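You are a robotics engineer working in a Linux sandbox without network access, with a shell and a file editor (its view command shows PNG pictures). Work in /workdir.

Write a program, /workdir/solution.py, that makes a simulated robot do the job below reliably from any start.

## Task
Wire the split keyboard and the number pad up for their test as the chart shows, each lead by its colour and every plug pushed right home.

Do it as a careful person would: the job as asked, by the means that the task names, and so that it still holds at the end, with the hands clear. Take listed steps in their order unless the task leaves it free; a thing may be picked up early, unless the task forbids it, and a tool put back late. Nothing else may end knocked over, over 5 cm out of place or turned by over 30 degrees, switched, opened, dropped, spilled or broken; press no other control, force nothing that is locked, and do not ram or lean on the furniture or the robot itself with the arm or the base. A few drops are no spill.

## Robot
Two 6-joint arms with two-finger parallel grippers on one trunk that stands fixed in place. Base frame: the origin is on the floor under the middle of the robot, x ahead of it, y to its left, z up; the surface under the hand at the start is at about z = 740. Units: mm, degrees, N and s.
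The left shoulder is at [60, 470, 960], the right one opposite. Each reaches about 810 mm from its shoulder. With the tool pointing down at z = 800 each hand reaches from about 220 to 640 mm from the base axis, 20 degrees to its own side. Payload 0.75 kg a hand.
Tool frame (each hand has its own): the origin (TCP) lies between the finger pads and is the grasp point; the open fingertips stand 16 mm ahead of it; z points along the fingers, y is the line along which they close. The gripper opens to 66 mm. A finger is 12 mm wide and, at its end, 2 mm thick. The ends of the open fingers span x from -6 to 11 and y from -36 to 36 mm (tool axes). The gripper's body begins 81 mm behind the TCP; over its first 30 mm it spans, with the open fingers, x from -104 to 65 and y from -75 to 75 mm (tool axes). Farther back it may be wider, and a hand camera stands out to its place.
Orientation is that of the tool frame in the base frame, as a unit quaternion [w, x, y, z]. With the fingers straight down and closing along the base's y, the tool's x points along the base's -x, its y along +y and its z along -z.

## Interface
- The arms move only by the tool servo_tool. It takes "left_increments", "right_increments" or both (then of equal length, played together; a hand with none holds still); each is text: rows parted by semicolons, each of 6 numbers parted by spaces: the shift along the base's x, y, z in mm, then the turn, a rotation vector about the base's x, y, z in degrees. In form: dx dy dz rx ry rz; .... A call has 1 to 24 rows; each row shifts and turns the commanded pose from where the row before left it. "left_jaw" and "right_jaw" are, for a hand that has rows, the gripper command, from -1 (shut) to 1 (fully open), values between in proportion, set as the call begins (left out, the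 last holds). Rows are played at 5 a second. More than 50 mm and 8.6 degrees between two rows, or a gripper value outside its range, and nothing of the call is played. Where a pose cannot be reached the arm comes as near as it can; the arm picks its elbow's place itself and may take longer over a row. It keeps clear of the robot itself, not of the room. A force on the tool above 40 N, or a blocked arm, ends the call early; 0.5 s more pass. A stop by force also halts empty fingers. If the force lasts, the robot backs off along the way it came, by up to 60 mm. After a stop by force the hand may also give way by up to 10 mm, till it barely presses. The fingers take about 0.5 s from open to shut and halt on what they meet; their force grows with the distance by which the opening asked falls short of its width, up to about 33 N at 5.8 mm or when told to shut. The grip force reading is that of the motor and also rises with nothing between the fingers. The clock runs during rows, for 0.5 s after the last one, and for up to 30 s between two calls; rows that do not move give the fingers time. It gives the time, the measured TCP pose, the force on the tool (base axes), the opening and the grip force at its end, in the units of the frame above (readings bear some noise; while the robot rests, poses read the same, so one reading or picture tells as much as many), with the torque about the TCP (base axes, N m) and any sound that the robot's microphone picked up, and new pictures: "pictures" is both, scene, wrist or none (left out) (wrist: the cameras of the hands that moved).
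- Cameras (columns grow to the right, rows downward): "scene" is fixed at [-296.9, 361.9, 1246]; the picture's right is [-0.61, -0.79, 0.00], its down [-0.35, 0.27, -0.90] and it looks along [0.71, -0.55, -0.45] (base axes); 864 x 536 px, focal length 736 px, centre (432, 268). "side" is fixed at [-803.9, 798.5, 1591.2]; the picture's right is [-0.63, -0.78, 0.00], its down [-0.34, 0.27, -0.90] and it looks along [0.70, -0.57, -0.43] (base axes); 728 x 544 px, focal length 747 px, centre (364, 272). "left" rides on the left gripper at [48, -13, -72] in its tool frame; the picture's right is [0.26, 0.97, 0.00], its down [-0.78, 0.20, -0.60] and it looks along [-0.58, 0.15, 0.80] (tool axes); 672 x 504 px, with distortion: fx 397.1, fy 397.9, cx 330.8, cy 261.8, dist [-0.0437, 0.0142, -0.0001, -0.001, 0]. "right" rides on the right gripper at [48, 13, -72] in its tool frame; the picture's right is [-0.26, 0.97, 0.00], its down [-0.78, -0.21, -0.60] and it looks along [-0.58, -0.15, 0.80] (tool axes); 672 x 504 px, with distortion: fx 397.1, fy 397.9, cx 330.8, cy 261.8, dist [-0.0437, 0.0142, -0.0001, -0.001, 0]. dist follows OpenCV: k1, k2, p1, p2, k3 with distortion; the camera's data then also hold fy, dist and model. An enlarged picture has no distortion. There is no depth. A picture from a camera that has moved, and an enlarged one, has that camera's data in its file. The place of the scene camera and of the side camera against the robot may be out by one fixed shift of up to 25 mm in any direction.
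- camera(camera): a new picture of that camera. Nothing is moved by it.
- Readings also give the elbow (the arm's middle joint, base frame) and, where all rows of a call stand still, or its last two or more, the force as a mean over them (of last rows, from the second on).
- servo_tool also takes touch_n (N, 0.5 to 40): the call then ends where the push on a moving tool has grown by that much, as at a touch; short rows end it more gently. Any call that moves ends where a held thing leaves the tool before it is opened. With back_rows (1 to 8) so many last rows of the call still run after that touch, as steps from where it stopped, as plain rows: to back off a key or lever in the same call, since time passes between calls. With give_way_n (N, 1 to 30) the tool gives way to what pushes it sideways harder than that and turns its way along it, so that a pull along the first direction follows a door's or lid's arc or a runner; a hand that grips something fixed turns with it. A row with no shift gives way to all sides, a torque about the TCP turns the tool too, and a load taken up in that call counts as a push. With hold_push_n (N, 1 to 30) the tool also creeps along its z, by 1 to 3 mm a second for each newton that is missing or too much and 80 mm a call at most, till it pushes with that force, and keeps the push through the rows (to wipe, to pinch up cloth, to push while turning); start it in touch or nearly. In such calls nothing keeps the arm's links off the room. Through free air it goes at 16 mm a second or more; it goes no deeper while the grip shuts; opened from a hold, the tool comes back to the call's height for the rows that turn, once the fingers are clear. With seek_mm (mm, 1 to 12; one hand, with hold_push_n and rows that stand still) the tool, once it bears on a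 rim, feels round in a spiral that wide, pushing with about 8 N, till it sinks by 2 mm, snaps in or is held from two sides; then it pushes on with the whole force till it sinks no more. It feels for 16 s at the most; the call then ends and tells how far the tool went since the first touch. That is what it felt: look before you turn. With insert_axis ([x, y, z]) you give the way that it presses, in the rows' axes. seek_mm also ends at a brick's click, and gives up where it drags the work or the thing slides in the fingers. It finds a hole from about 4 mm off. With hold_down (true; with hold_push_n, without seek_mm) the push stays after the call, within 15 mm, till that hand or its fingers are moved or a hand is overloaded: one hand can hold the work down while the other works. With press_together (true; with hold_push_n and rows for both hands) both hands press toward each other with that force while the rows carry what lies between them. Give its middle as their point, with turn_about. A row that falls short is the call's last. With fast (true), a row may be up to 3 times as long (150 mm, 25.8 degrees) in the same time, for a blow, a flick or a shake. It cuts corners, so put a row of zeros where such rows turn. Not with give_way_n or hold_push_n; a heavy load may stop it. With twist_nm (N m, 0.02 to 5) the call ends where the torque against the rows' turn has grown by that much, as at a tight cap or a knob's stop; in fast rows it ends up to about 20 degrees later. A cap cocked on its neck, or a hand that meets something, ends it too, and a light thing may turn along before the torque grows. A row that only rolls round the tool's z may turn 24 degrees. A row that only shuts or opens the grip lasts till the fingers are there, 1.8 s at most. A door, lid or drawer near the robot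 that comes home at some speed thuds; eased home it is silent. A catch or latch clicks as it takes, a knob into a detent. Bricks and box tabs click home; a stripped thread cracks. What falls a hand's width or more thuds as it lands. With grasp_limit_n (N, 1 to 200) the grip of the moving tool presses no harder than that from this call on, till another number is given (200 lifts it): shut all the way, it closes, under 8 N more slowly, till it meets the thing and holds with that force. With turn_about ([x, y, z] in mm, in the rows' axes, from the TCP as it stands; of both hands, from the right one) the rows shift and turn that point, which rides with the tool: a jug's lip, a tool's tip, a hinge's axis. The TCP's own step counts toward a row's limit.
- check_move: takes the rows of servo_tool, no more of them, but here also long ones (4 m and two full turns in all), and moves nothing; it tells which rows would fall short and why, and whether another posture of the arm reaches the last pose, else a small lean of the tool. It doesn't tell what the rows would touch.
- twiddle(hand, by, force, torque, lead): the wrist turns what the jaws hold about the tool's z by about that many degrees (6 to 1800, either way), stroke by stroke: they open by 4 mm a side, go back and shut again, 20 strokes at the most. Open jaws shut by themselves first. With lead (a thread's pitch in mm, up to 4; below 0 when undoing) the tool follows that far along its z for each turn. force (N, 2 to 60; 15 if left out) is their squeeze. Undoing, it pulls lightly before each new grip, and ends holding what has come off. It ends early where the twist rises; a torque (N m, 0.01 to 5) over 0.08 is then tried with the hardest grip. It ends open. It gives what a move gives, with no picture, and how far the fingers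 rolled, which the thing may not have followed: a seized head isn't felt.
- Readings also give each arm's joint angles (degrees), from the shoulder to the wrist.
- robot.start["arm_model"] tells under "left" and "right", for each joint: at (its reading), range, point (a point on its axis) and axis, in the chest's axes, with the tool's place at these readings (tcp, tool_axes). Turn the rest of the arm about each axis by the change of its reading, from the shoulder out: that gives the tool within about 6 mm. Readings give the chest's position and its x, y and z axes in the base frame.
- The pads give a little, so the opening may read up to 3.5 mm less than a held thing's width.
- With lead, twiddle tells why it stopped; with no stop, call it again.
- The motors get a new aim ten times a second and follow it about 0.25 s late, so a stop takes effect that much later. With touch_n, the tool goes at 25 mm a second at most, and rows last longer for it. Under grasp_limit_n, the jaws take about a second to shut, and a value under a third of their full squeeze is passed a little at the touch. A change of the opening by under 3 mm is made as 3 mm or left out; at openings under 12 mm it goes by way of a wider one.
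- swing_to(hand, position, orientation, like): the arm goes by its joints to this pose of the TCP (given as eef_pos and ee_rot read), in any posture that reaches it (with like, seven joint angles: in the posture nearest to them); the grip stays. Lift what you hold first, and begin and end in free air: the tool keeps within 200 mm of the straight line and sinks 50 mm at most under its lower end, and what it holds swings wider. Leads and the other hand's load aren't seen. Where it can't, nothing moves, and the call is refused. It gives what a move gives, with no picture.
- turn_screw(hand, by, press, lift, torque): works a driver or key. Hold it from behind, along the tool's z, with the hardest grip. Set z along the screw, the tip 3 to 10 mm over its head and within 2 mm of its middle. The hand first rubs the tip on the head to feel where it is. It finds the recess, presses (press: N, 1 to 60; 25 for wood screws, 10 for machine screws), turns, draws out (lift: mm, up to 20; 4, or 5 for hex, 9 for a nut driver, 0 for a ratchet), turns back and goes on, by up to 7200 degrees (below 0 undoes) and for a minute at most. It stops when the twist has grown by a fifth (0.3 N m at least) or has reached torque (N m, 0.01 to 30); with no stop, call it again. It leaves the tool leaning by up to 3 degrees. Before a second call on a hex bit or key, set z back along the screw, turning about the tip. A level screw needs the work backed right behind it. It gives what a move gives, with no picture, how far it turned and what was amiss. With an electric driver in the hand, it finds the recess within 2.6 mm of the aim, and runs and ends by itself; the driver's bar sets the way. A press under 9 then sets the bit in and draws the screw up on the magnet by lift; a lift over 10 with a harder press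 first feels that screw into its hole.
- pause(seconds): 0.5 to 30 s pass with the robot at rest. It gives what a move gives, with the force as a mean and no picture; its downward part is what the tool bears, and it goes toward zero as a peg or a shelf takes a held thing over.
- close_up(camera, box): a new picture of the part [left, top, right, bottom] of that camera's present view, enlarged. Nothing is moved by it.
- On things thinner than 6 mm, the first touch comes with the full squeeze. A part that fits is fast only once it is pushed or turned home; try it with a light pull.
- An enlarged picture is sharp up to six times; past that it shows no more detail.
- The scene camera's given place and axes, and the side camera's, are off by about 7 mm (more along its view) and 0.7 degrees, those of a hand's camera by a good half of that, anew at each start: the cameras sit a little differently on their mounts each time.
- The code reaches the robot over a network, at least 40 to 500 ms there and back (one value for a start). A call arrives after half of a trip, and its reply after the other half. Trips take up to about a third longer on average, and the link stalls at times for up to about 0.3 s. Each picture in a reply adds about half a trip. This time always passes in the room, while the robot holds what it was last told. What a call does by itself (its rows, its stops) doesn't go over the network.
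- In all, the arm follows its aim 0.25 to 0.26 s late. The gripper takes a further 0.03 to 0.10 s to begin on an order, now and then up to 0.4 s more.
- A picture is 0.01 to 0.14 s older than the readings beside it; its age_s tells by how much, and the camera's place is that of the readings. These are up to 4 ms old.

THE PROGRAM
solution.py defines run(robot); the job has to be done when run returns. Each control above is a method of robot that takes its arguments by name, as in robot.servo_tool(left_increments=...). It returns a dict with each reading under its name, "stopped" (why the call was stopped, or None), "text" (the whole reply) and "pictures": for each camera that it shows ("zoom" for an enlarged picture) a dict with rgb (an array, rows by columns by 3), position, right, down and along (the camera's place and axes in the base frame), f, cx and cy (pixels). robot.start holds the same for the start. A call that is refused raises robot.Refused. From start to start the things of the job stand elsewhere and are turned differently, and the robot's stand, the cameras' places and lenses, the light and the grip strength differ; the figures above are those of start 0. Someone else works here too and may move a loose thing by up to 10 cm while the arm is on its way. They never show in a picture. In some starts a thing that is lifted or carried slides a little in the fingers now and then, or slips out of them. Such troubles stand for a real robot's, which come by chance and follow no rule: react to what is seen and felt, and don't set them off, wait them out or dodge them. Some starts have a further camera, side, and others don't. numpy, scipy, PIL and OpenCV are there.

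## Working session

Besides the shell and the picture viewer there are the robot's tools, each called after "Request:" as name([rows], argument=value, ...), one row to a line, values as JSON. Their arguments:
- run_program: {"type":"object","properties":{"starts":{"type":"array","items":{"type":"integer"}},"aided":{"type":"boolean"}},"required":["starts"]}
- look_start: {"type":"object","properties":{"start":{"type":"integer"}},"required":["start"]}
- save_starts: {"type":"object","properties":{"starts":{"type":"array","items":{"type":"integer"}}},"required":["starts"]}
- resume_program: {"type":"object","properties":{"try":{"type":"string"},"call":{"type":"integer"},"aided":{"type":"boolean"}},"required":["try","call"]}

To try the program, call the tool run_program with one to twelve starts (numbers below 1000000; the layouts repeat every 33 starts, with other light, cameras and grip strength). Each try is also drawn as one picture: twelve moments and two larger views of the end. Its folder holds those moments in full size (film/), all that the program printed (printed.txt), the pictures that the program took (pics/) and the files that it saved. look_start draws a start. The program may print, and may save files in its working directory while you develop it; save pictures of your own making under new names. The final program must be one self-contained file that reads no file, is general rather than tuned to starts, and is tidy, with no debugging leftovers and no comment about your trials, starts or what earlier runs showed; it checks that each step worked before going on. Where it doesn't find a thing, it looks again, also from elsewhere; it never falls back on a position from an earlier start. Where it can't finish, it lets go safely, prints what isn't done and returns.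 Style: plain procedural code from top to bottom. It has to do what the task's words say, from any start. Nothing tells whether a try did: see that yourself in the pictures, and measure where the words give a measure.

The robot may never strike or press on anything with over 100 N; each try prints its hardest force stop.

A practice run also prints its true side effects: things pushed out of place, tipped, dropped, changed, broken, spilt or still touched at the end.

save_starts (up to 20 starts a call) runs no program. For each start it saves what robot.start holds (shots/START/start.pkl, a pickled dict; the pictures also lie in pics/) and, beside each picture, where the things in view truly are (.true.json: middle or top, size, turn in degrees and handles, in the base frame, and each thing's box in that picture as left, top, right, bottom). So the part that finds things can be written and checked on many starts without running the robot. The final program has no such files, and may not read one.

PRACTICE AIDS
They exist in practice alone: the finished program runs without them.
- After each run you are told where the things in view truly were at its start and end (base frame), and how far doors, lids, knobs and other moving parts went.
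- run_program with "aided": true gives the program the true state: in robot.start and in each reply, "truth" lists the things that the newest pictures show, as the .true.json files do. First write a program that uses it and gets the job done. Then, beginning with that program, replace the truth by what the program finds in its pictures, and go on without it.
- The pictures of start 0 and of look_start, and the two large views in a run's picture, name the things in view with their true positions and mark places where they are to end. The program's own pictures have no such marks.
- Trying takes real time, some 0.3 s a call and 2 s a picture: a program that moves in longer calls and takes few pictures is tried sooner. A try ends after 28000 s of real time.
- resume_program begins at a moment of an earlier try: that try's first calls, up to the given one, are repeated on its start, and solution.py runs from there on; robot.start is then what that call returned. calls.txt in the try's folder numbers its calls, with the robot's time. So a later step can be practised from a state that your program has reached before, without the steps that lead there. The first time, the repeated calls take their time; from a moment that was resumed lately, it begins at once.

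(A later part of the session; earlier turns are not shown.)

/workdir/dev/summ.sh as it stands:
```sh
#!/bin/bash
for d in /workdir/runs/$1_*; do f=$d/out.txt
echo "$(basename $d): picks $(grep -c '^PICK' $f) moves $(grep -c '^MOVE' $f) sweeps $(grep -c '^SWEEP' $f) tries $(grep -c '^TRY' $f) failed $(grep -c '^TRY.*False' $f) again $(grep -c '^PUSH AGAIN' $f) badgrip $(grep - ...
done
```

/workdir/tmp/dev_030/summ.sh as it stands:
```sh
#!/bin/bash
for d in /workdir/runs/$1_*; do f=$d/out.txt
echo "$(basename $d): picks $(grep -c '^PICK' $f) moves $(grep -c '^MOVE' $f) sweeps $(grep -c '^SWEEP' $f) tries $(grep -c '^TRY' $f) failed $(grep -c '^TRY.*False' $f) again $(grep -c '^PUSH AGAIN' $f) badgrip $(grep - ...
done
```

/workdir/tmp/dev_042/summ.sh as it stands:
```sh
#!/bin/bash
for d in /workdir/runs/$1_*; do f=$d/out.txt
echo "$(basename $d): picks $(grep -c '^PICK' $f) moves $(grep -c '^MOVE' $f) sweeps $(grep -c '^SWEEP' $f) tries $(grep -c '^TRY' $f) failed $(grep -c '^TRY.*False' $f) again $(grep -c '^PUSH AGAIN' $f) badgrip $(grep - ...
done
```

Request:
run_program(starts=[298,300,305,307,308,312,313,315,299,304,317,318], aided=true)

```text
start 298: the program ran to its end; ended at 1081 s after 762 calls; force stops 0; side effects: none; picture: runs/051_start298/film.png
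truly, at the start (base frame, mm): red test lead middle [460.0, 142.0, 743.0]; red small jack plug middle [467.0, 296.0, 745.0], turned -3.0 degrees; red small jack plug middle [455.0, -12.0, 745.0], turned 178.0 degrees; blue test lead middle [285.0, -109.0, 742.0]; blue narrow usb plug middle [295.0, 131.0, 744.0], turned -2.0 degrees; blue wide usb plug middle [275.0, -350.0, 745.0], turned 178.0 degrees; yellow test lead middle [323.0, 27.0, 743.0]; yellow narrow usb plug middle [323.0, 193.0, 744.0], turned 0.0 degrees; yellow wide usb plug middle [322.0, -139.0, 745.0], turned 180.0 degrees; white test lead middle [406.0, -274.0, 743.0]; white large jack plug middle [393.0, -107.0, 747.0], turned 4.0 degrees; white large jack plug middle [421.0, -440.0, 747.0], turned -175.0 degrees; black test lead middle [249.0, -243.0, 743.0]; black power plug middle [250.0, -67.0, 746.0], turned 0.0 degrees; black power plug middle [249.0, -420.0, 746.0], turned 180.0 degrees; left keyboard half middle [522.0, 75.0, 786.0], turned 90.0 degrees
truly, at the end (base frame, mm): red test lead middle [375.0, 157.0, 773.0]; red small jack plug middle [459.0, 196.0, 780.0], turned 90.0 degrees; red small jack plug middle [459.0, 110.0, 780.0], turned 90.0 degrees; blue test lead middle [343.0, -83.0, 758.0]; blue narrow usb plug middle [455.0, 40.0, 780.0], turned -90.0 degrees; blue wide usb plug middle [455.0, -206.0, 780.0], turned -90.0 degrees; yellow test lead middle [367.0, -119.0, 763.0]; yellow narrow usb plug middle [455.0, -75.0, 780.0], turned -90.0 degrees; yellow wide usb plug middle [455.0, -158.0, 780.0], turned -90.0 degrees; white test lead middle [377.0, -319.0, 768.0]; white large jack plug middle [466.0, -254.0, 780.0], turned -90.0 degrees; white large jack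 plug middle [466.0, -397.0, 780.0], turned 94.0 degrees; black test lead middle [374.0, -403.0, 766.0]; black power plug middle [456.0, -302.0, 780.0], turned -90.0 degrees; black power plug middle [456.0, -497.0, 780.0], turned -90.0 degrees; right keyboard half middle [523.0, 231.0, 786.0], turned 90.0 degrees

start 300: the program ran to its end; ended at 1111 s after 682 calls; force stops 0; side effects: none; picture: runs/051_start300/film.png
truly, at the start (base frame, mm): red test lead middle [435.0, 42.0, 743.0]; red small jack plug middle [461.0, 194.0, 745.0], turned -9.0 degrees; red small jack plug middle [411.0, -110.0, 745.0], turned 171.0 degrees; blue test lead middle [385.0, -169.0, 743.0]; blue narrow usb plug middle [353.0, 70.0, 744.0], turned 8.0 degrees; blue wide usb plug middle [417.0, -408.0, 745.0], turned -172.0 degrees; yellow test lead middle [298.0, 115.0, 743.0]; yellow narrow usb plug middle [305.0, 280.0, 744.0], turned -3.0 degrees; yellow wide usb plug middle [289.0, -52.0, 745.0], turned 177.0 degrees; white test lead middle [403.0, -386.0, 743.0]; white large jack plug middle [435.0, -222.0, 747.0], turned -11.0 degrees; white large jack plug middle [373.0, -550.0, 747.0], turned 169.0 degrees; black test lead middle [335.0, -283.0, 743.0]; black power plug middle [360.0, -109.0, 746.0], turned -8.0 degrees; black power plug middle [311.0, -459.0, 746.0], turned 172.0 degrees; left keyboard half middle [522.0, 75.0, 786.0], turned 90.0 degrees
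truly, at the end (base frame, mm): red test lead middle [414.0, 157.0, 773.0]; red small jack plug middle [459.0, 180.0, 780.0], turned 91.0 degrees; red small jack plug middle [459.0, 110.0, 780.0], turned 89.0 degrees; blue test lead middle [345.0, -71.0, 759.0]; blue narrow usb plug middle [455.0, 40.0, 780.0], turned -90.0 degrees; blue wide usb plug middle [455.0, -206.0, 780.0], turned -90.0 degrees; yellow test lead middle [367.0, -117.0, 765.0]; yellow narrow usb plug middle [455.0, -68.0, 780.0], turned -90.0 degrees; yellow wide usb plug middle [455.0, -158.0, 780.0], turned -90.0 degrees; white test lead middle [399.0, -304.0, 769.0]; white large jack plug middle [466.0, -254.0, 780.0], turned -90.0 degrees; white large jack plug middle [466.0, -397.0, 780.0], turned -91.0 degrees; black test lead middle [374.0, -403.0, 765.0]; black power plug middle [456.0, -302.0, 780.0], turned -90.0 degrees; black power plug middle [456.0, -497.0, 780.0], turned -90.0 degrees; right keyboard half middle [522.0, 216.0, 786.0], turned 91.0 degrees

start 305: the program ran to its end; ended at 1157 s after 666 calls; force stops 0; side effects: none; picture: runs/051_start305/film.png
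truly, at the start (base frame, mm): red test lead middle [413.0, 113.0, 743.0]; red small jack plug middle [443.0, 264.0, 745.0], turned -11.0 degrees; red small jack plug middle [384.0, -38.0, 745.0], turned 169.0 degrees; blue test lead middle [299.0, -108.0, 742.0]; blue narrow usb plug middle [258.0, 125.0, 744.0], turned 20.0 degrees; blue wide usb plug middle [307.0, -349.0, 745.0], turned 180.0 degrees; yellow test lead middle [325.0, 55.0, 743.0]; yellow narrow usb plug middle [281.0, 215.0, 744.0], turned 16.0 degrees; yellow wide usb plug middle [368.0, -106.0, 745.0], turned -165.0 degrees; white test lead middle [409.0, -270.0, 743.0]; white large jack plug middle [426.0, -104.0, 747.0], turned -6.0 degrees; white large jack plug middle [394.0, -436.0, 747.0], turned 174.0 degrees; black test lead middle [322.0, -374.0, 743.0]; black power plug middle [322.0, -197.0, 746.0], turned 0.0 degrees; black power plug middle [323.0, -551.0, 746.0], turned -180.0 degrees; left keyboard half middle [506.0, 69.0, 786.0], turned 88.0 degrees
truly, at the end (base frame, mm): red test lead middle [404.0, 160.0, 761.0]; red small jack plug middle [459.0, 186.0, 780.0], turned -90.0 degrees; red small jack plug middle [459.0, 105.0, 780.0], turned 89.0 degrees; blue test lead middle [342.0, -86.0, 758.0]; blue narrow usb plug middle [455.0, 34.0, 780.0], turned -90.0 degrees; blue wide usb plug middle [455.0, -206.0, 780.0], turned -90.0 degrees; yellow test lead middle [369.0, -115.0, 762.0]; yellow narrow usb plug middle [455.0, -65.0, 780.0], turned -91.0 degrees; yellow wide usb plug middle [455.0, -158.0, 780.0], turned -90.0 degrees; white test lead middle [386.0, -316.0, 761.0]; white large jack plug middle [466.0, -254.0, 780.0], turned -90.0 degrees; white large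 jack plug middle [466.0, -397.0, 780.0], turned -90.0 degrees; black test lead middle [374.0, -403.0, 765.0]; black power plug middle [456.0, -302.0, 780.0], turned -89.0 degrees; black power plug middle [456.0, -497.0, 780.0], turned -90.0 degrees; right keyboard half middle [523.0, 221.0, 786.0], turned 90.0 degrees

start 307: the program ran to its end; ended at 1096 s after 725 calls; force stops 0; side effects: none; picture: runs/051_start307/film.png
truly, at the start (base frame, mm): red test lead middle [487.0, 119.0, 743.0]; red small jack plug middle [487.0, 273.0, 745.0], turned 0.0 degrees; red small jack plug middle [489.0, -35.0, 745.0], turned -180.0 degrees; blue test lead middle [359.0, 54.0, 742.0]; blue narrow usb plug middle [316.0, 290.0, 744.0], turned 10.0 degrees; blue wide usb plug middle [403.0, -184.0, 745.0], turned -170.0 degrees; yellow test lead middle [384.0, 127.0, 743.0]; yellow narrow usb plug middle [377.0, 292.0, 744.0], turned 2.0 degrees; yellow wide usb plug middle [390.0, -40.0, 745.0], turned -178.0 degrees; white test lead middle [473.0, -388.0, 743.0]; white large jack plug middle [477.0, -221.0, 747.0], turned -1.0 degrees; white large jack plug middle [471.0, -555.0, 747.0], turned 179.0 degrees; black test lead middle [317.0, -320.0, 743.0]; black power plug middle [337.0, -144.0, 746.0], turned -6.0 degrees; black power plug middle [298.0, -495.0, 746.0], turned 174.0 degrees; left keyboard half middle [546.0, 75.0, 785.0], turned 85.0 degrees
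truly, at the end (base frame, mm): red test lead middle [426.0, 165.0, 763.0]; red small jack plug middle [509.0, 185.0, 780.0], turned -90.0 degrees; red small jack plug middle [491.0, 111.0, 778.0], turned 95.0 degrees; blue test lead middle [385.0, -79.0, 758.0]; blue narrow usb plug middle [487.0, 41.0, 778.0], turned -90.0 degrees; blue wide usb plug middle [505.0, -206.0, 780.0], turned -90.0 degrees; yellow test lead middle [415.0, -125.0, 764.0]; yellow narrow usb plug middle [502.0, -76.0, 780.0], turned -83.0 degrees; yellow wide usb plug middle [505.0, -158.0, 780.0], turned -90.0 degrees; white test lead middle [434.0, -317.0, 760.0]; white large jack plug middle [516.0, -254.0, 780.0], turned -90.0 degrees; white large jack plug middle [516.0, -397.0, 780.0], turned -90.0 degrees; black test lead middle [423.0, -402.0, 765.0]; black power plug middle [506.0, -302.0, 780.0], turned -89.0 degrees; black power plug middle [506.0, -497.0, 780.0], turned -91.0 degrees; right keyboard half middle [573.0, 220.0, 786.0], turned 90.0 degrees

start 308: the program ran to its end; ended at 1236 s after 794 calls; force stops 2, the hardest at 40 N; side effects: none; picture: runs/051_start308/film.png
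truly, at the start (base frame, mm): red test lead middle [477.0, 30.0, 743.0]; red small jack plug middle [508.0, 181.0, 745.0], turned -12.0 degrees; red small jack plug middle [447.0, -121.0, 745.0], turned 169.0 degrees; blue test lead middle [402.0, -5.0, 742.0]; blue narrow usb plug middle [467.0, 226.0, 744.0], turned -15.0 degrees; blue wide usb plug middle [341.0, -237.0, 745.0], turned 173.0 degrees; yellow test lead middle [345.0, 31.0, 743.0]; yellow narrow usb plug middle [315.0, 193.0, 744.0], turned 11.0 degrees; yellow wide usb plug middle [376.0, -133.0, 745.0], turned -168.0 degrees; white test lead middle [454.0, -400.0, 743.0]; white large jack plug middle [463.0, -233.0, 747.0], turned -3.0 degrees; white large jack plug middle [448.0, -566.0, 747.0], turned 177.0 degrees; black test lead middle [365.0, -438.0, 743.0]; black power plug middle [388.0, -262.0, 746.0], turned -7.0 degrees; black power plug middle [345.0, -613.0, 746.0], turned 173.0 degrees; left keyboard half middle [572.0, 25.0, 786.0], turned 90.0 degrees
truly, at the end (base frame, mm): red test lead middle [457.0, 110.0, 763.0]; red small jack plug middle [509.0, 135.0, 780.0], turned -90.0 degrees; red small jack plug middle [509.0, 60.0, 780.0], turned 90.0 degrees; blue test lead middle [393.0, -129.0, 758.0]; blue narrow usb plug middle [505.0, -10.0, 779.0], turned -90.0 degrees; blue wide usb plug middle [505.0, -256.0, 780.0], turned -90.0 degrees; yellow test lead middle [418.0, -170.0, 762.0]; yellow narrow usb plug middle [505.0, -122.0, 780.0], turned -90.0 degrees; yellow wide usb plug middle [505.0, -208.0, 780.0], turned -90.0 degrees; white test lead middle [426.0, -370.0, 771.0]; white large jack plug middle [516.0, -304.0, 780.0], turned -90.0 degrees; white large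 jack plug middle [516.0, -447.0, 780.0], turned -92.0 degrees; black test lead middle [426.0, -455.0, 761.0]; black power plug middle [506.0, -352.0, 780.0], turned -90.0 degrees; black power plug middle [506.0, -547.0, 780.0], turned -90.0 degrees; right keyboard half middle [573.0, 170.0, 786.0], turned 90.0 degrees

start 312: the program ran to its end; ended at 1008 s after 707 calls; force stops 0; side effects: none; picture: runs/051_start312/film.png
truly, at the start (base frame, mm): red test lead middle [433.0, 145.0, 743.0]; red small jack plug middle [458.0, 297.0, 745.0], turned -9.0 degrees; red small jack plug middle [410.0, -8.0, 745.0], turned 171.0 degrees; blue test lead middle [278.0, 63.0, 742.0]; blue narrow usb plug middle [259.0, 303.0, 744.0], turned 4.0 degrees; blue wide usb plug middle [296.0, -178.0, 745.0], turned -176.0 degrees; yellow test lead middle [315.0, 85.0, 743.0]; yellow narrow usb plug middle [309.0, 250.0, 744.0], turned 2.0 degrees; yellow wide usb plug middle [322.0, -82.0, 745.0], turned -178.0 degrees; white test lead middle [402.0, -313.0, 743.0]; white large jack plug middle [371.0, -149.0, 747.0], turned 11.0 degrees; white large jack plug middle [435.0, -477.0, 747.0], turned -169.0 degrees; black test lead middle [413.0, -411.0, 744.0]; black power plug middle [410.0, -234.0, 746.0], turned 2.0 degrees; black power plug middle [417.0, -587.0, 746.0], turned -179.0 degrees; left keyboard half middle [517.0, 81.0, 786.0], turned 93.0 degrees
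truly, at the end (base frame, mm): red test lead middle [366.0, 146.0, 767.0]; red small jack plug middle [441.0, 191.0, 778.0], turned -86.0 degrees; red small jack plug middle [459.0, 117.0, 780.0], turned -90.0 degrees; blue test lead middle [344.0, -81.0, 758.0]; blue narrow usb plug middle [455.0, 48.0, 780.0], turned -90.0 degrees; blue wide usb plug middle [456.0, -206.0, 780.0], turned -90.0 degrees; yellow test lead middle [368.0, -115.0, 764.0]; yellow narrow usb plug middle [455.0, -64.0, 780.0], turned -90.0 degrees; yellow wide usb plug middle [456.0, -158.0, 780.0], turned -90.0 degrees; white test lead middle [395.0, -308.0, 762.0]; white large jack plug middle [466.0, -254.0, 780.0], turned -90.0 degrees; white large jack plug middle [466.0, -397.0, 780.0], turned 90.0 degrees; black test lead middle [374.0, -402.0, 764.0]; black power plug middle [456.0, -302.0, 780.0], turned -90.0 degrees; black power plug middle [456.0, -497.0, 780.0], turned -90.0 degrees; right keyboard half middle [505.0, 226.0, 785.0], turned 90.0 degrees

start 313: the program ran to its end; ended at 854 s after 669 calls; force stops 0; side effects: none; picture: runs/051_start313/film.png
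truly, at the start (base frame, mm): red test lead middle [428.0, 133.0, 743.0]; red small jack plug middle [458.0, 284.0, 745.0], turned -11.0 degrees; red small jack plug middle [401.0, -19.0, 745.0], turned 169.0 degrees; blue test lead middle [269.0, 28.0, 742.0]; blue narrow usb plug middle [274.0, 269.0, 744.0], turned -1.0 degrees; blue wide usb plug middle [264.0, -213.0, 745.0], turned 179.0 degrees; yellow test lead middle [358.0, -75.0, 743.0]; yellow narrow usb plug middle [305.0, 81.0, 744.0], turned 19.0 degrees; yellow wide usb plug middle [411.0, -233.0, 745.0], turned -161.0 degrees; white test lead middle [431.0, -291.0, 743.0]; white large jack plug middle [427.0, -124.0, 747.0], turned 2.0 degrees; white large jack plug middle [437.0, -457.0, 747.0], turned -178.0 degrees; black test lead middle [348.0, -380.0, 743.0]; black power plug middle [306.0, -208.0, 746.0], turned 14.0 degrees; black power plug middle [391.0, -551.0, 746.0], turned -166.0 degrees; number pad middle [522.0, -55.0, 786.0], turned 90.0 degrees
truly, at the end (base frame, mm): red test lead middle [372.0, 168.0, 764.0]; red small jack plug middle [458.0, 191.0, 780.0], turned 93.0 degrees; red small jack plug middle [441.0, 110.0, 778.0], turned -88.0 degrees; blue test lead middle [334.0, -88.0, 758.0]; blue narrow usb plug middle [437.0, 40.0, 778.0], turned -89.0 degrees; blue wide usb plug middle [455.0, -206.0, 780.0], turned -90.0 degrees; yellow test lead middle [368.0, -115.0, 764.0]; yellow narrow usb plug middle [455.0, -65.0, 780.0], turned -90.0 degrees; yellow wide usb plug middle [456.0, -158.0, 780.0], turned -90.0 degrees; white test lead middle [391.0, -310.0, 761.0]; white large jack plug middle [466.0, -254.0, 780.0], turned -90.0 degrees; white large jack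 plug middle [466.0, -397.0, 780.0], turned 90.0 degrees; black test lead middle [374.0, -403.0, 766.0]; black power plug middle [456.0, -302.0, 780.0], turned -90.0 degrees; black power plug middle [456.0, -497.0, 780.0], turned -90.0 degrees; right keyboard half middle [521.0, 228.0, 786.0], turned 92.0 degrees

start 315: the program ran to its end; ended at 1202 s after 702 calls; force stops 0; side effects: none; picture: runs/051_start315/film.png
truly, at the start (base frame, mm): red test lead middle [504.0, 119.0, 743.0]; red small jack plug middle [498.0, 273.0, 745.0], turned 2.0 degrees; red small jack plug middle [510.0, -35.0, 745.0], turned -178.0 degrees; blue test lead middle [315.0, -105.0, 742.0]; blue narrow usb plug middle [334.0, 135.0, 744.0], turned -4.0 degrees; blue wide usb plug middle [296.0, -346.0, 745.0], turned 176.0 degrees; yellow test lead middle [381.0, 115.0, 743.0]; yellow narrow usb plug middle [317.0, 268.0, 744.0], turned 23.0 degrees; yellow wide usb plug middle [445.0, -38.0, 745.0], turned -157.0 degrees; white test lead middle [466.0, -287.0, 743.0]; white large jack plug middle [460.0, -120.0, 747.0], turned 2.0 degrees; white large jack plug middle [475.0, -453.0, 747.0], turned -177.0 degrees; black test lead middle [359.0, -371.0, 743.0]; black power plug middle [344.0, -195.0, 746.0], turned 5.0 degrees; black power plug middle [375.0, -547.0, 746.0], turned -175.0 degrees; left keyboard half middle [570.0, 70.0, 786.0], turned 91.0 degrees
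truly, at the end (base frame, mm): red test lead middle [433.0, 151.0, 764.0]; red small jack plug middle [509.0, 185.0, 780.0], turned 90.0 degrees; red small jack plug middle [509.0, 105.0, 780.0], turned 89.0 degrees; blue test lead middle [392.0, -84.0, 758.0]; blue narrow usb plug middle [505.0, 35.0, 780.0], turned -90.0 degrees; blue wide usb plug middle [505.0, -206.0, 780.0], turned -90.0 degrees; yellow test lead middle [418.0, -115.0, 762.0]; yellow narrow usb plug middle [505.0, -67.0, 780.0], turned -91.0 degrees; yellow wide usb plug middle [505.0, -158.0, 780.0], turned -90.0 degrees; white test lead middle [465.0, -319.0, 773.0]; white large jack plug middle [516.0, -254.0, 780.0], turned -90.0 degrees; white large jack plug middle [516.0, -397.0, 780.0], turned -90.0 degrees; black test lead middle [425.0, -399.0, 765.0]; black power plug middle [506.0, -302.0, 780.0], turned -91.0 degrees; black power plug middle [506.0, -497.0, 780.0], turned -91.0 degrees; right keyboard half middle [573.0, 220.0, 786.0], turned 90.0 degrees

start 299: the program ran to its end; ended at 1372 s after 855 calls; force stops 3, the hardest at 40 N; side effects: none; picture: runs/051_start299/film.png
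truly, at the start (base frame, mm): red test lead middle [430.0, 125.0, 743.0]; red small jack plug middle [400.0, 276.0, 745.0], turned 11.0 degrees; red small jack plug middle [461.0, -25.0, 745.0], turned -169.0 degrees; blue test lead middle [354.0, -94.0, 742.0]; blue narrow usb plug middle [405.0, 141.0, 744.0], turned -12.0 degrees; blue wide usb plug middle [302.0, -330.0, 745.0], turned 168.0 degrees; yellow test lead middle [324.0, -1.0, 743.0]; yellow narrow usb plug middle [291.0, 161.0, 744.0], turned 12.0 degrees; yellow wide usb plug middle [359.0, -163.0, 745.0], turned -167.0 degrees; white test lead middle [398.0, -369.0, 743.0]; white large jack plug middle [403.0, -202.0, 747.0], turned -2.0 degrees; white large jack plug middle [395.0, -536.0, 747.0], turned 179.0 degrees; black test lead middle [241.0, -308.0, 743.0]; black power plug middle [241.0, -131.0, 746.0], turned 0.0 degrees; black power plug middle [244.0, -485.0, 746.0], turned -180.0 degrees; left keyboard half middle [515.0, 75.0, 786.0], turned 95.0 degrees
truly, at the end (base frame, mm): red test lead middle [381.0, 155.0, 761.0]; red small jack plug middle [459.0, 182.0, 780.0], turned -89.0 degrees; red small jack plug middle [459.0, 113.0, 780.0], turned -93.0 degrees; blue test lead middle [343.0, -84.0, 758.0]; blue narrow usb plug middle [455.0, 43.0, 780.0], turned -89.0 degrees; blue wide usb plug middle [455.0, -206.0, 780.0], turned -90.0 degrees; yellow test lead middle [368.0, -115.0, 764.0]; yellow narrow usb plug middle [455.0, -63.0, 780.0], turned -90.0 degrees; yellow wide usb plug middle [456.0, -158.0, 780.0], turned -90.0 degrees; white test lead middle [376.0, -322.0, 773.0]; white large jack plug middle [466.0, -254.0, 780.0], turned -90.0 degrees; white large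 jack plug middle [466.0, -397.0, 780.0], turned -90.0 degrees; black test lead middle [375.0, -404.0, 763.0]; black power plug middle [456.0, -302.0, 780.0], turned -89.0 degrees; black power plug middle [456.0, -497.0, 780.0], turned -90.0 degrees; right keyboard half middle [522.0, 218.0, 786.0], turned 91.0 degrees

start 304: the program ran to its end; ended at 914 s after 698 calls; force stops 0; side effects: none; picture: runs/051_start304/film.png
truly, at the start (base frame, mm): red test lead middle [358.0, 114.0, 743.0]; red small jack plug middle [370.0, 267.0, 745.0], turned -4.0 degrees; red small jack plug middle [348.0, -40.0, 745.0], turned 176.0 degrees; blue test lead middle [268.0, -21.0, 742.0]; blue narrow usb plug middle [261.0, 219.0, 744.0], turned 2.0 degrees; blue wide usb plug middle [275.0, -262.0, 745.0], turned -178.0 degrees; yellow test lead middle [387.0, 17.0, 743.0]; yellow narrow usb plug middle [411.0, 181.0, 744.0], turned -8.0 degrees; yellow wide usb plug middle [363.0, -148.0, 745.0], turned 172.0 degrees; white test lead middle [367.0, -303.0, 744.0]; white large jack plug middle [409.0, -142.0, 747.0], turned -8.0 degrees; white large jack plug middle [289.0, -449.0, 747.0], turned 144.0 degrees; black test lead middle [361.0, -406.0, 743.0]; black power plug middle [318.0, -235.0, 746.0], turned 14.0 degrees; black power plug middle [405.0, -577.0, 746.0], turned -166.0 degrees; left keyboard half middle [516.0, 82.0, 786.0], turned 90.0 degrees
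truly, at the end (base frame, mm): red test lead middle [391.0, 160.0, 765.0]; red small jack plug middle [459.0, 185.0, 780.0], turned -90.0 degrees; red small jack plug middle [459.0, 117.0, 780.0], turned 89.0 degrees; blue test lead middle [344.0, -81.0, 758.0]; blue narrow usb plug middle [455.0, 47.0, 780.0], turned -90.0 degrees; blue wide usb plug middle [455.0, -206.0, 780.0], turned -90.0 degrees; yellow test lead middle [368.0, -111.0, 764.0]; yellow narrow usb plug middle [455.0, -58.0, 780.0], turned -90.0 degrees; yellow wide usb plug middle [455.0, -158.0, 780.0], turned -89.0 degrees; white test lead middle [383.0, -314.0, 761.0]; white large jack plug middle [466.0, -254.0, 780.0], turned 90.0 degrees; white large jack plug middle [466.0, -397.0, 780.0], turned -90.0 degrees; black test lead middle [376.0, -405.0, 764.0]; black power plug middle [456.0, -302.0, 780.0], turned -89.0 degrees; black power plug middle [456.0, -497.0, 780.0], turned -90.0 degrees; right keyboard half middle [523.0, 220.0, 786.0], turned 90.0 degrees

start 317: the program ran to its end; ended at 980 s after 732 calls; force stops 0; side effects: none; picture: runs/051_start317/film.png
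truly, at the start (base frame, mm): red test lead middle [370.0, 129.0, 743.0]; red small jack plug middle [368.0, 283.0, 745.0], turned 1.0 degrees; red small jack plug middle [373.0, -25.0, 745.0], turned -179.0 degrees; blue test lead middle [271.0, 15.0, 742.0]; blue narrow usb plug middle [273.0, 255.0, 744.0], turned 0.0 degrees; blue wide usb plug middle [269.0, -227.0, 745.0], turned 180.0 degrees; yellow test lead middle [333.0, 31.0, 743.0]; yellow narrow usb plug middle [356.0, 195.0, 744.0], turned -8.0 degrees; yellow wide usb plug middle [311.0, -134.0, 745.0], turned 172.0 degrees; white test lead middle [393.0, -279.0, 743.0]; white large jack plug middle [421.0, -114.0, 747.0], turned -10.0 degrees; white large jack plug middle [367.0, -444.0, 747.0], turned 171.0 degrees; black test lead middle [330.0, -393.0, 743.0]; black power plug middle [362.0, -219.0, 746.0], turned -11.0 degrees; black power plug middle [298.0, -566.0, 746.0], turned 170.0 degrees; left keyboard half middle [522.0, 75.0, 786.0], turned 90.0 degrees
truly, at the end (base frame, mm): red test lead middle [398.0, 168.0, 762.0]; red small jack plug middle [459.0, 190.0, 780.0], turned -90.0 degrees; red small jack plug middle [459.0, 110.0, 780.0], turned 88.0 degrees; blue test lead middle [343.0, -83.0, 758.0]; blue narrow usb plug middle [455.0, 40.0, 780.0], turned -90.0 degrees; blue wide usb plug middle [455.0, -206.0, 780.0], turned -90.0 degrees; yellow test lead middle [368.0, -117.0, 762.0]; yellow narrow usb plug middle [455.0, -71.0, 780.0], turned -90.0 degrees; yellow wide usb plug middle [455.0, -158.0, 780.0], turned -90.0 degrees; white test lead middle [378.0, -321.0, 766.0]; white large jack plug middle [466.0, -254.0, 780.0], turned -90.0 degrees; white large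 jack plug middle [466.0, -397.0, 780.0], turned -90.0 degrees; black test lead middle [374.0, -406.0, 764.0]; black power plug middle [456.0, -302.0, 780.0], turned -89.0 degrees; black power plug middle [456.0, -497.0, 780.0], turned -91.0 degrees; right keyboard half middle [523.0, 225.0, 786.0], turned 90.0 degrees

start 318: the program ran to its end; ended at 881 s after 688 calls; force stops 0; side effects: none; picture: runs/051_start318/film.png
truly, at the start (base frame, mm): red test lead middle [426.0, 59.0, 743.0]; red small jack plug middle [401.0, 211.0, 745.0], turned 10.0 degrees; red small jack plug middle [453.0, -93.0, 745.0], turned -170.0 degrees; blue test lead middle [293.0, -134.0, 742.0]; blue narrow usb plug middle [304.0, 105.0, 744.0], turned -2.0 degrees; blue wide usb plug middle [284.0, -376.0, 745.0], turned 178.0 degrees; yellow test lead middle [324.0, 54.0, 743.0]; yellow narrow usb plug middle [324.0, 220.0, 744.0], turned -4.0 degrees; yellow wide usb plug middle [306.0, -111.0, 745.0], turned 164.0 degrees; white test lead middle [422.0, -342.0, 743.0]; white large jack plug middle [407.0, -175.0, 747.0], turned 5.0 degrees; white large jack plug middle [438.0, -508.0, 747.0], turned -175.0 degrees; black test lead middle [332.0, -267.0, 743.0]; black power plug middle [372.0, -95.0, 746.0], turned -13.0 degrees; black power plug middle [294.0, -440.0, 746.0], turned 167.0 degrees; left keyboard half middle [514.0, 74.0, 786.0], turned 85.0 degrees
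truly, at the end (base frame, mm): red test lead middle [383.0, 158.0, 762.0]; red small jack plug middle [459.0, 189.0, 780.0], turned -89.0 degrees; red small jack plug middle [459.0, 107.0, 780.0], turned 91.0 degrees; blue test lead middle [342.0, -83.0, 758.0]; blue narrow usb plug middle [455.0, 37.0, 780.0], turned -90.0 degrees; blue wide usb plug middle [455.0, -206.0, 780.0], turned -90.0 degrees; yellow test lead middle [368.0, -118.0, 762.0]; yellow narrow usb plug middle [455.0, -75.0, 780.0], turned -90.0 degrees; yellow wide usb plug middle [455.0, -158.0, 780.0], turned -90.0 degrees; white test lead middle [399.0, -318.0, 766.0]; white large jack plug middle [466.0, -254.0, 780.0], turned -90.0 degrees; white large jack plug middle [466.0, -397.0, 780.0], turned 89.0 degrees; black test lead middle [374.0, -398.0, 765.0]; black power plug middle [456.0, -302.0, 780.0], turned -90.0 degrees; black power plug middle [455.0, -497.0, 780.0], turned -91.0 degrees; right keyboard half middle [522.0, 225.0, 786.0], turned 91.0 degrees
```

```bash
cd /workdir; dev/summ.sh 051 | cut -c1-200; grep -h 'Not done' runs/051*/printed.txt; grep 'thud\|pop\|passed its limit' runs/051*/out.txt | cut -c1-150
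```

```text
051_start298: picks 13 moves 3 sweeps 2 tries 10 failed 0 again 1 badgrip 0 putback 0 stops 0 downs 30 overviews 6 maxOUT -0.19 minheld 0.58 0
051_start299: picks 16 moves 6 sweeps 0 tries 12 failed 3 again 1 badgrip 0 putback 0 stops 3 downs 31 overviews 7 maxOUT 4.80 minheld 0.62 0
051_start300: picks 15 moves 5 sweeps 1 tries 10 failed 0 again 0 badgrip 1 putback -1 stops 0 downs 31 overviews 6 maxOUT -0.22 minheld 0.54 0
051_start304: picks 14 moves 3 sweeps 0 tries 10 failed 0 again 0 badgrip 0 putback 1 stops 0 downs 27 overviews 8 maxOUT -0.17 minheld 0.57 0
051_start305: picks 14 moves 4 sweeps 0 tries 10 failed 0 again 0 badgrip 0 putback 0 stops 0 downs 28 overviews 5 maxOUT -0.28 minheld 0.54 0
051_start307: picks 16 moves 6 sweeps 0 tries 10 failed 0 again 1 badgrip 0 putback 0 stops 0 downs 30 overviews 8 maxOUT 0.34 minheld 0.60 0
051_start308: picks 16 moves 5 sweeps 1 tries 11 failed 2 again 1 badgrip 2 putback -1 stops 2 downs 31 overviews 6 maxOUT 2.76 minheld 0.50 0
051_start312: picks 13 moves 3 sweeps 2 tries 11 failed 1 again 0 badgrip 0 putback 0 stops 0 downs 28 overviews 6 maxOUT -0.27 minheld 0.45 0
051_start313: picks 14 moves 4 sweeps 1 tries 10 failed 0 again 0 badgrip 0 putback 0 stops 0 downs 28 overviews 8 maxOUT -0.19 minheld 0.49 0
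051_start315: picks 15 moves 5 sweeps 1 tries 10 failed 0 again 0 badgrip 0 putback 0 stops 0 downs 28 overviews 10 maxOUT -0.33 minheld 0.32 0
051_start317: picks 15 moves 4 sweeps 0 tries 11 failed 1 again 0 badgrip 0 putback 0 stops 0 downs 29 overviews 5 maxOUT -0.24 minheld 0.44 0
051_start318: picks 15 moves 5 sweeps 0 tries 10 failed 0 again 0 badgrip 0 putback 0 stops 0 downs 30 overviews 5 maxOUT -0.20 minheld 0.38 0
runs/051_start299/out.txt:    #694 l 8 at [444.2   24.05 796.88] aim [4.7  3.05 1.82] F [-2.  1.  0.] w 13.70  stopped in row 8 (left hand): the force
runs/051_start299/out.txt:    #795 l 6 at [444.51  98.69 793.53] aim [3.89 3.11 1.17] F [-1.  1.  1.] w 9.50  stopped in row 6 (left hand): the force 
runs/051_start299/out.txt:    #799 l 3 at [445.38  98.88 792.9 ] aim [3.92 3.12 1.2 ] F [-2. -0.  3.] w 9.50  stopped in row 3 (left hand): the force 
runs/051_start308/out.txt:    #515 r 3 at [ 509.82 -253.26  800.49] aim [-0.72 -3.64 -1.59] F [3. 1. 3.] w 14.80  stopped in row 3 (right hand): the f
runs/051_start308/out.txt:    #539 r 4 at [ 510.72 -253.16  800.73] aim [-0.72 -3.64 -1.63] F [3. 1. 3.] w 14.80  stopped in row 4 (right hand): the f
```

```bash
cd /workdir; ls; ls dev tmp | head -100; df -h . | tail -1; cat solution.py | head -30
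```

```text
dev
marks.pkl
montage.py
pics
runs
shots
solution.py
start0
tmp
dev:
__pycache__
a1.py
a2.py
a3.py
a4.py
b1.py
b2.py
b3.py
b4.py
b5.py
b6.py
build.py
c1.py
c2.py
d1.py
d10.py
d11.py
d12.py
d13.py
d14.py
d15.py
d16.py
d17.py
d18.py
d19.py
d2.py
d20.py
d21.py
d22.py
d3.py
d4.py
d5.py
d6.py
d7.py
d8.py
d9.py
devices.py
edit.py
exp_stand.py
experiment.py
faces.py
fingers.py
gaps.py
hist.py
hooks.py
job.py
kin.py
lib.py
log.sh
m0.py
m1.py
motion.py
mv.py
picks.py
plugs.py
r1.py
r10.py
r11.py
r2.py
r3.py
r4.py
r5.py
r6.py
r7.py
r8.py
r9.py
show.py
slack.py
summ.sh
t1.py
t10.py
t11.py
t12.py
t13.py
t14.py
t2.py
t3.py
t4.py
t5.py
t6.py
t7.py
t8.py
t9.py
table.py
view.py

tmp:
a.png
b3.pkl
built.py
cases_black.pkl
cases_blue.pkl
cases_red.pkl
cases_white.pkl
cases_yellow.pkl
cov.pkl
cur.py
dev_015
dev_018
/dev/vda        252G   69G   13G  85% /
import sys; sys.path.insert(0,'/workdir/dev'); from job import *
```

```bash
cd /workdir; cat dev/build.py; cat dev/summ.sh; cat dev/log.sh; wc -l dev/*.py
```

```text
"""Concatenates the modules into one self-contained file."""
import re, sys
out = []
for name in 'faces plugs fingers motion devices table job'.split():
    for line in open(f'/workdir/dev/{name}.py').read().split('\n'):
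        if '# DEV-ALT' in line:
            line = re.match(' *', line).group() + line.split('# DEV-ALT')[1].strip()
        elif line.endswith('# DEV'):
            continue
        out.append(line)
text = '\n'.join(out)
text = re.sub(r'\n+(# -{20,})', r'\n\n\n\1', text)
text = re.sub(r'\n{4,}', '\n\n\n', text).rstrip('\n') + '\n'
open(sys.argv[1] if len(sys.argv) > 1 else '/workdir/tmp/built.py', 'w').write(text)
print(len(text.split('\n')), 'lines')
#!/bin/bash
for d in /workdir/runs/$1_*; do f=$d/out.txt
echo "$(basename $d): picks $(grep -c '^PICK' $f) moves $(grep -c '^MOVE' $f) sweeps $(grep -c '^SWEEP' $f) tries $(grep -c '^TRY' $f) failed $(grep -c '^TRY.*False' $f) again $(grep -c '^PUSH AGAIN' $f) badgrip $(grep -c '^gripped.*False' $f) putback $(( $(grep -c '^put' $f) - $(grep -c '^MOVE' $f) )) stops $(grep -c 'passed its limit' $f) downs $(grep -c '^down on' $f) overviews $(grep -c '^overview' $f) maxOUT $(grep '^OUT' $f | awk '$2!="None"{if(m==""||$2>m)m=$2}END{print m}') minheld $(grep '^held' $f | awk '{if(m==""||$NF<m)m=$NF}END{print m}') $(grep -c 'slid\|slipp\|left the\|dropped' $f)"
done
#!/bin/bash
# log.sh RUN_START [pattern]: the main lines of a try
f=/workdir/runs/${1/_/_start}/out.txt
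grep -v '^    #' $f | grep -E "${2:-^(ORDER|PLUG|PICK|MOVE|SWEEP|DRAW|TRY|PUSH|OUT|gripped|BACK|RESULT|CHECKP)}" | sed -E 's/np\.(float64|int32)//g; s/array//g; s/, dtype=int32//g; s/  +/ /g; s/(\.[0-9])[0-9]+ /\1 /g' | tr -d "'" | sed -E 's/behind: |tilt: |lean: |turned: |width: |opening: |aside: |squeeze: //g' | cut -c1-${3:-150}
    12 dev/a1.py
     8 dev/a2.py
    44 dev/a3.py
    12 dev/a4.py
    16 dev/b1.py
     9 dev/b2.py
    34 dev/b3.py
    29 dev/b4.py
     9 dev/b5.py
    21 dev/b6.py
    15 dev/build.py
    14 dev/c1.py
    16 dev/c2.py
    32 dev/d1.py
    35 dev/d10.py
    30 dev/d11.py
    17 dev/d12.py
    26 dev/d13.py
    27 dev/d14.py
    27 dev/d15.py
    12 dev/d16.py
    30 dev/d17.py
     7 dev/d18.py
    17 dev/d19.py
    24 dev/d2.py
    15 dev/d20.py
     9 dev/d21.py
    14 dev/d22.py
    37 dev/d3.py
    40 dev/d4.py
    15 dev/d5.py
    19 dev/d6.py
    21 dev/d7.py
    11 dev/d8.py
    21 dev/d9.py
   183 dev/devices.py
    12 dev/edit.py
    20 dev/exp_stand.py
    30 dev/experiment.py
   286 dev/faces.py
    45 dev/fingers.py
    11 dev/gaps.py
    11 dev/hist.py
    71 dev/hooks.py
   327 dev/job.py
    35 dev/kin.py
    57 dev/lib.py
    38 dev/m0.py
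    23 dev/m1.py
   250 dev/motion.py
    13 dev/mv.py
    13 dev/picks.py
   205 dev/plugs.py
    21 dev/r1.py
    25 dev/r10.py
    22 dev/r11.py
    17 dev/r2.py
    14 dev/r3.py
    17 dev/r4.py
    16 dev/r5.py
    40 dev/r6.py
    25 dev/r7.py
    20 dev/r8.py
    11 dev/r9.py
    12 dev/show.py
    25 dev/slack.py
    23 dev/t1.py
    15 dev/t10.py
    51 dev/t11.py
    11 dev/t12.py
    14 dev/t13.py
    22 dev/t14.py
    23 dev/t2.py
    20 dev/t3.py
    22 dev/t4.py
    23 dev/t5.py
    20 dev/t6.py
    29 dev/t7.py
    34 dev/t8.py
    23 dev/t9.py
   470 dev/table.py
    41 dev/view.py
  3461 total
```

```bash
cd /workdir; du -sh runs 2>/dev/null; ls runs | sed 's/_.*//' | uniq -c | tr '\n' ' '; du -sh runs/051_start308/* | head -20
```

```text
68G	runs
      1 003       3 004       3 005       3 006       2 007       1 008       3 009       1 010       1 011       1 012       3 013       1 014       4 015       1 016       8 017       4 018       6 019       4 020       4 021       6 022       8 023       1 024       1 025       1 026       1 027       1 028       8 029      12 030       1 031      12 032       1 033       1 034      12 035      12 036       1 037       1 038      12 039      12 040      12 041      12 042       1 043       1 044       1 045       1 046       1 047      12 048       1 049       1 050      12 051 20K	runs/051_start308/calls.txt
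25M	runs/051_start308/cp_0117_black_supply.pkl
25M	runs/051_start308/cp_0202_black_tester.pkl
25M	runs/051_start308/cp_0260_white_tester.pkl
25M	runs/051_start308/cp_0323_white_microphone.pkl
25M	runs/051_start308/cp_0392_yellow_tester.pkl
25M	runs/051_start308/cp_0433_yellow_number_pad.pkl
25M	runs/051_start308/cp_0482_blue_tester.pkl
25M	runs/051_start308/cp_0562_blue_left_half.pkl
25M	runs/051_start308/cp_0643_red_right_half.pkl
24M	runs/051_start308/cp_0702_red_left_half.pkl
24M	runs/051_start308/cp_0760_black_supply.pkl
24M	runs/051_start308/cp_0764_black_tester.pkl
24M	runs/051_start308/cp_0767_white_tester.pkl
24M	runs/051_start308/cp_0770_white_microphone.pkl
24M	runs/051_start308/cp_0773_yellow_tester.pkl
24M	runs/051_start308/cp_0776_yellow_number_pad.pkl
24M	runs/051_start308/cp_0779_blue_tester.pkl
24M	runs/051_start308/cp_0782_blue_left_half.pkl
24M	runs/051_start308/cp_0786_red_right_half.pkl
```

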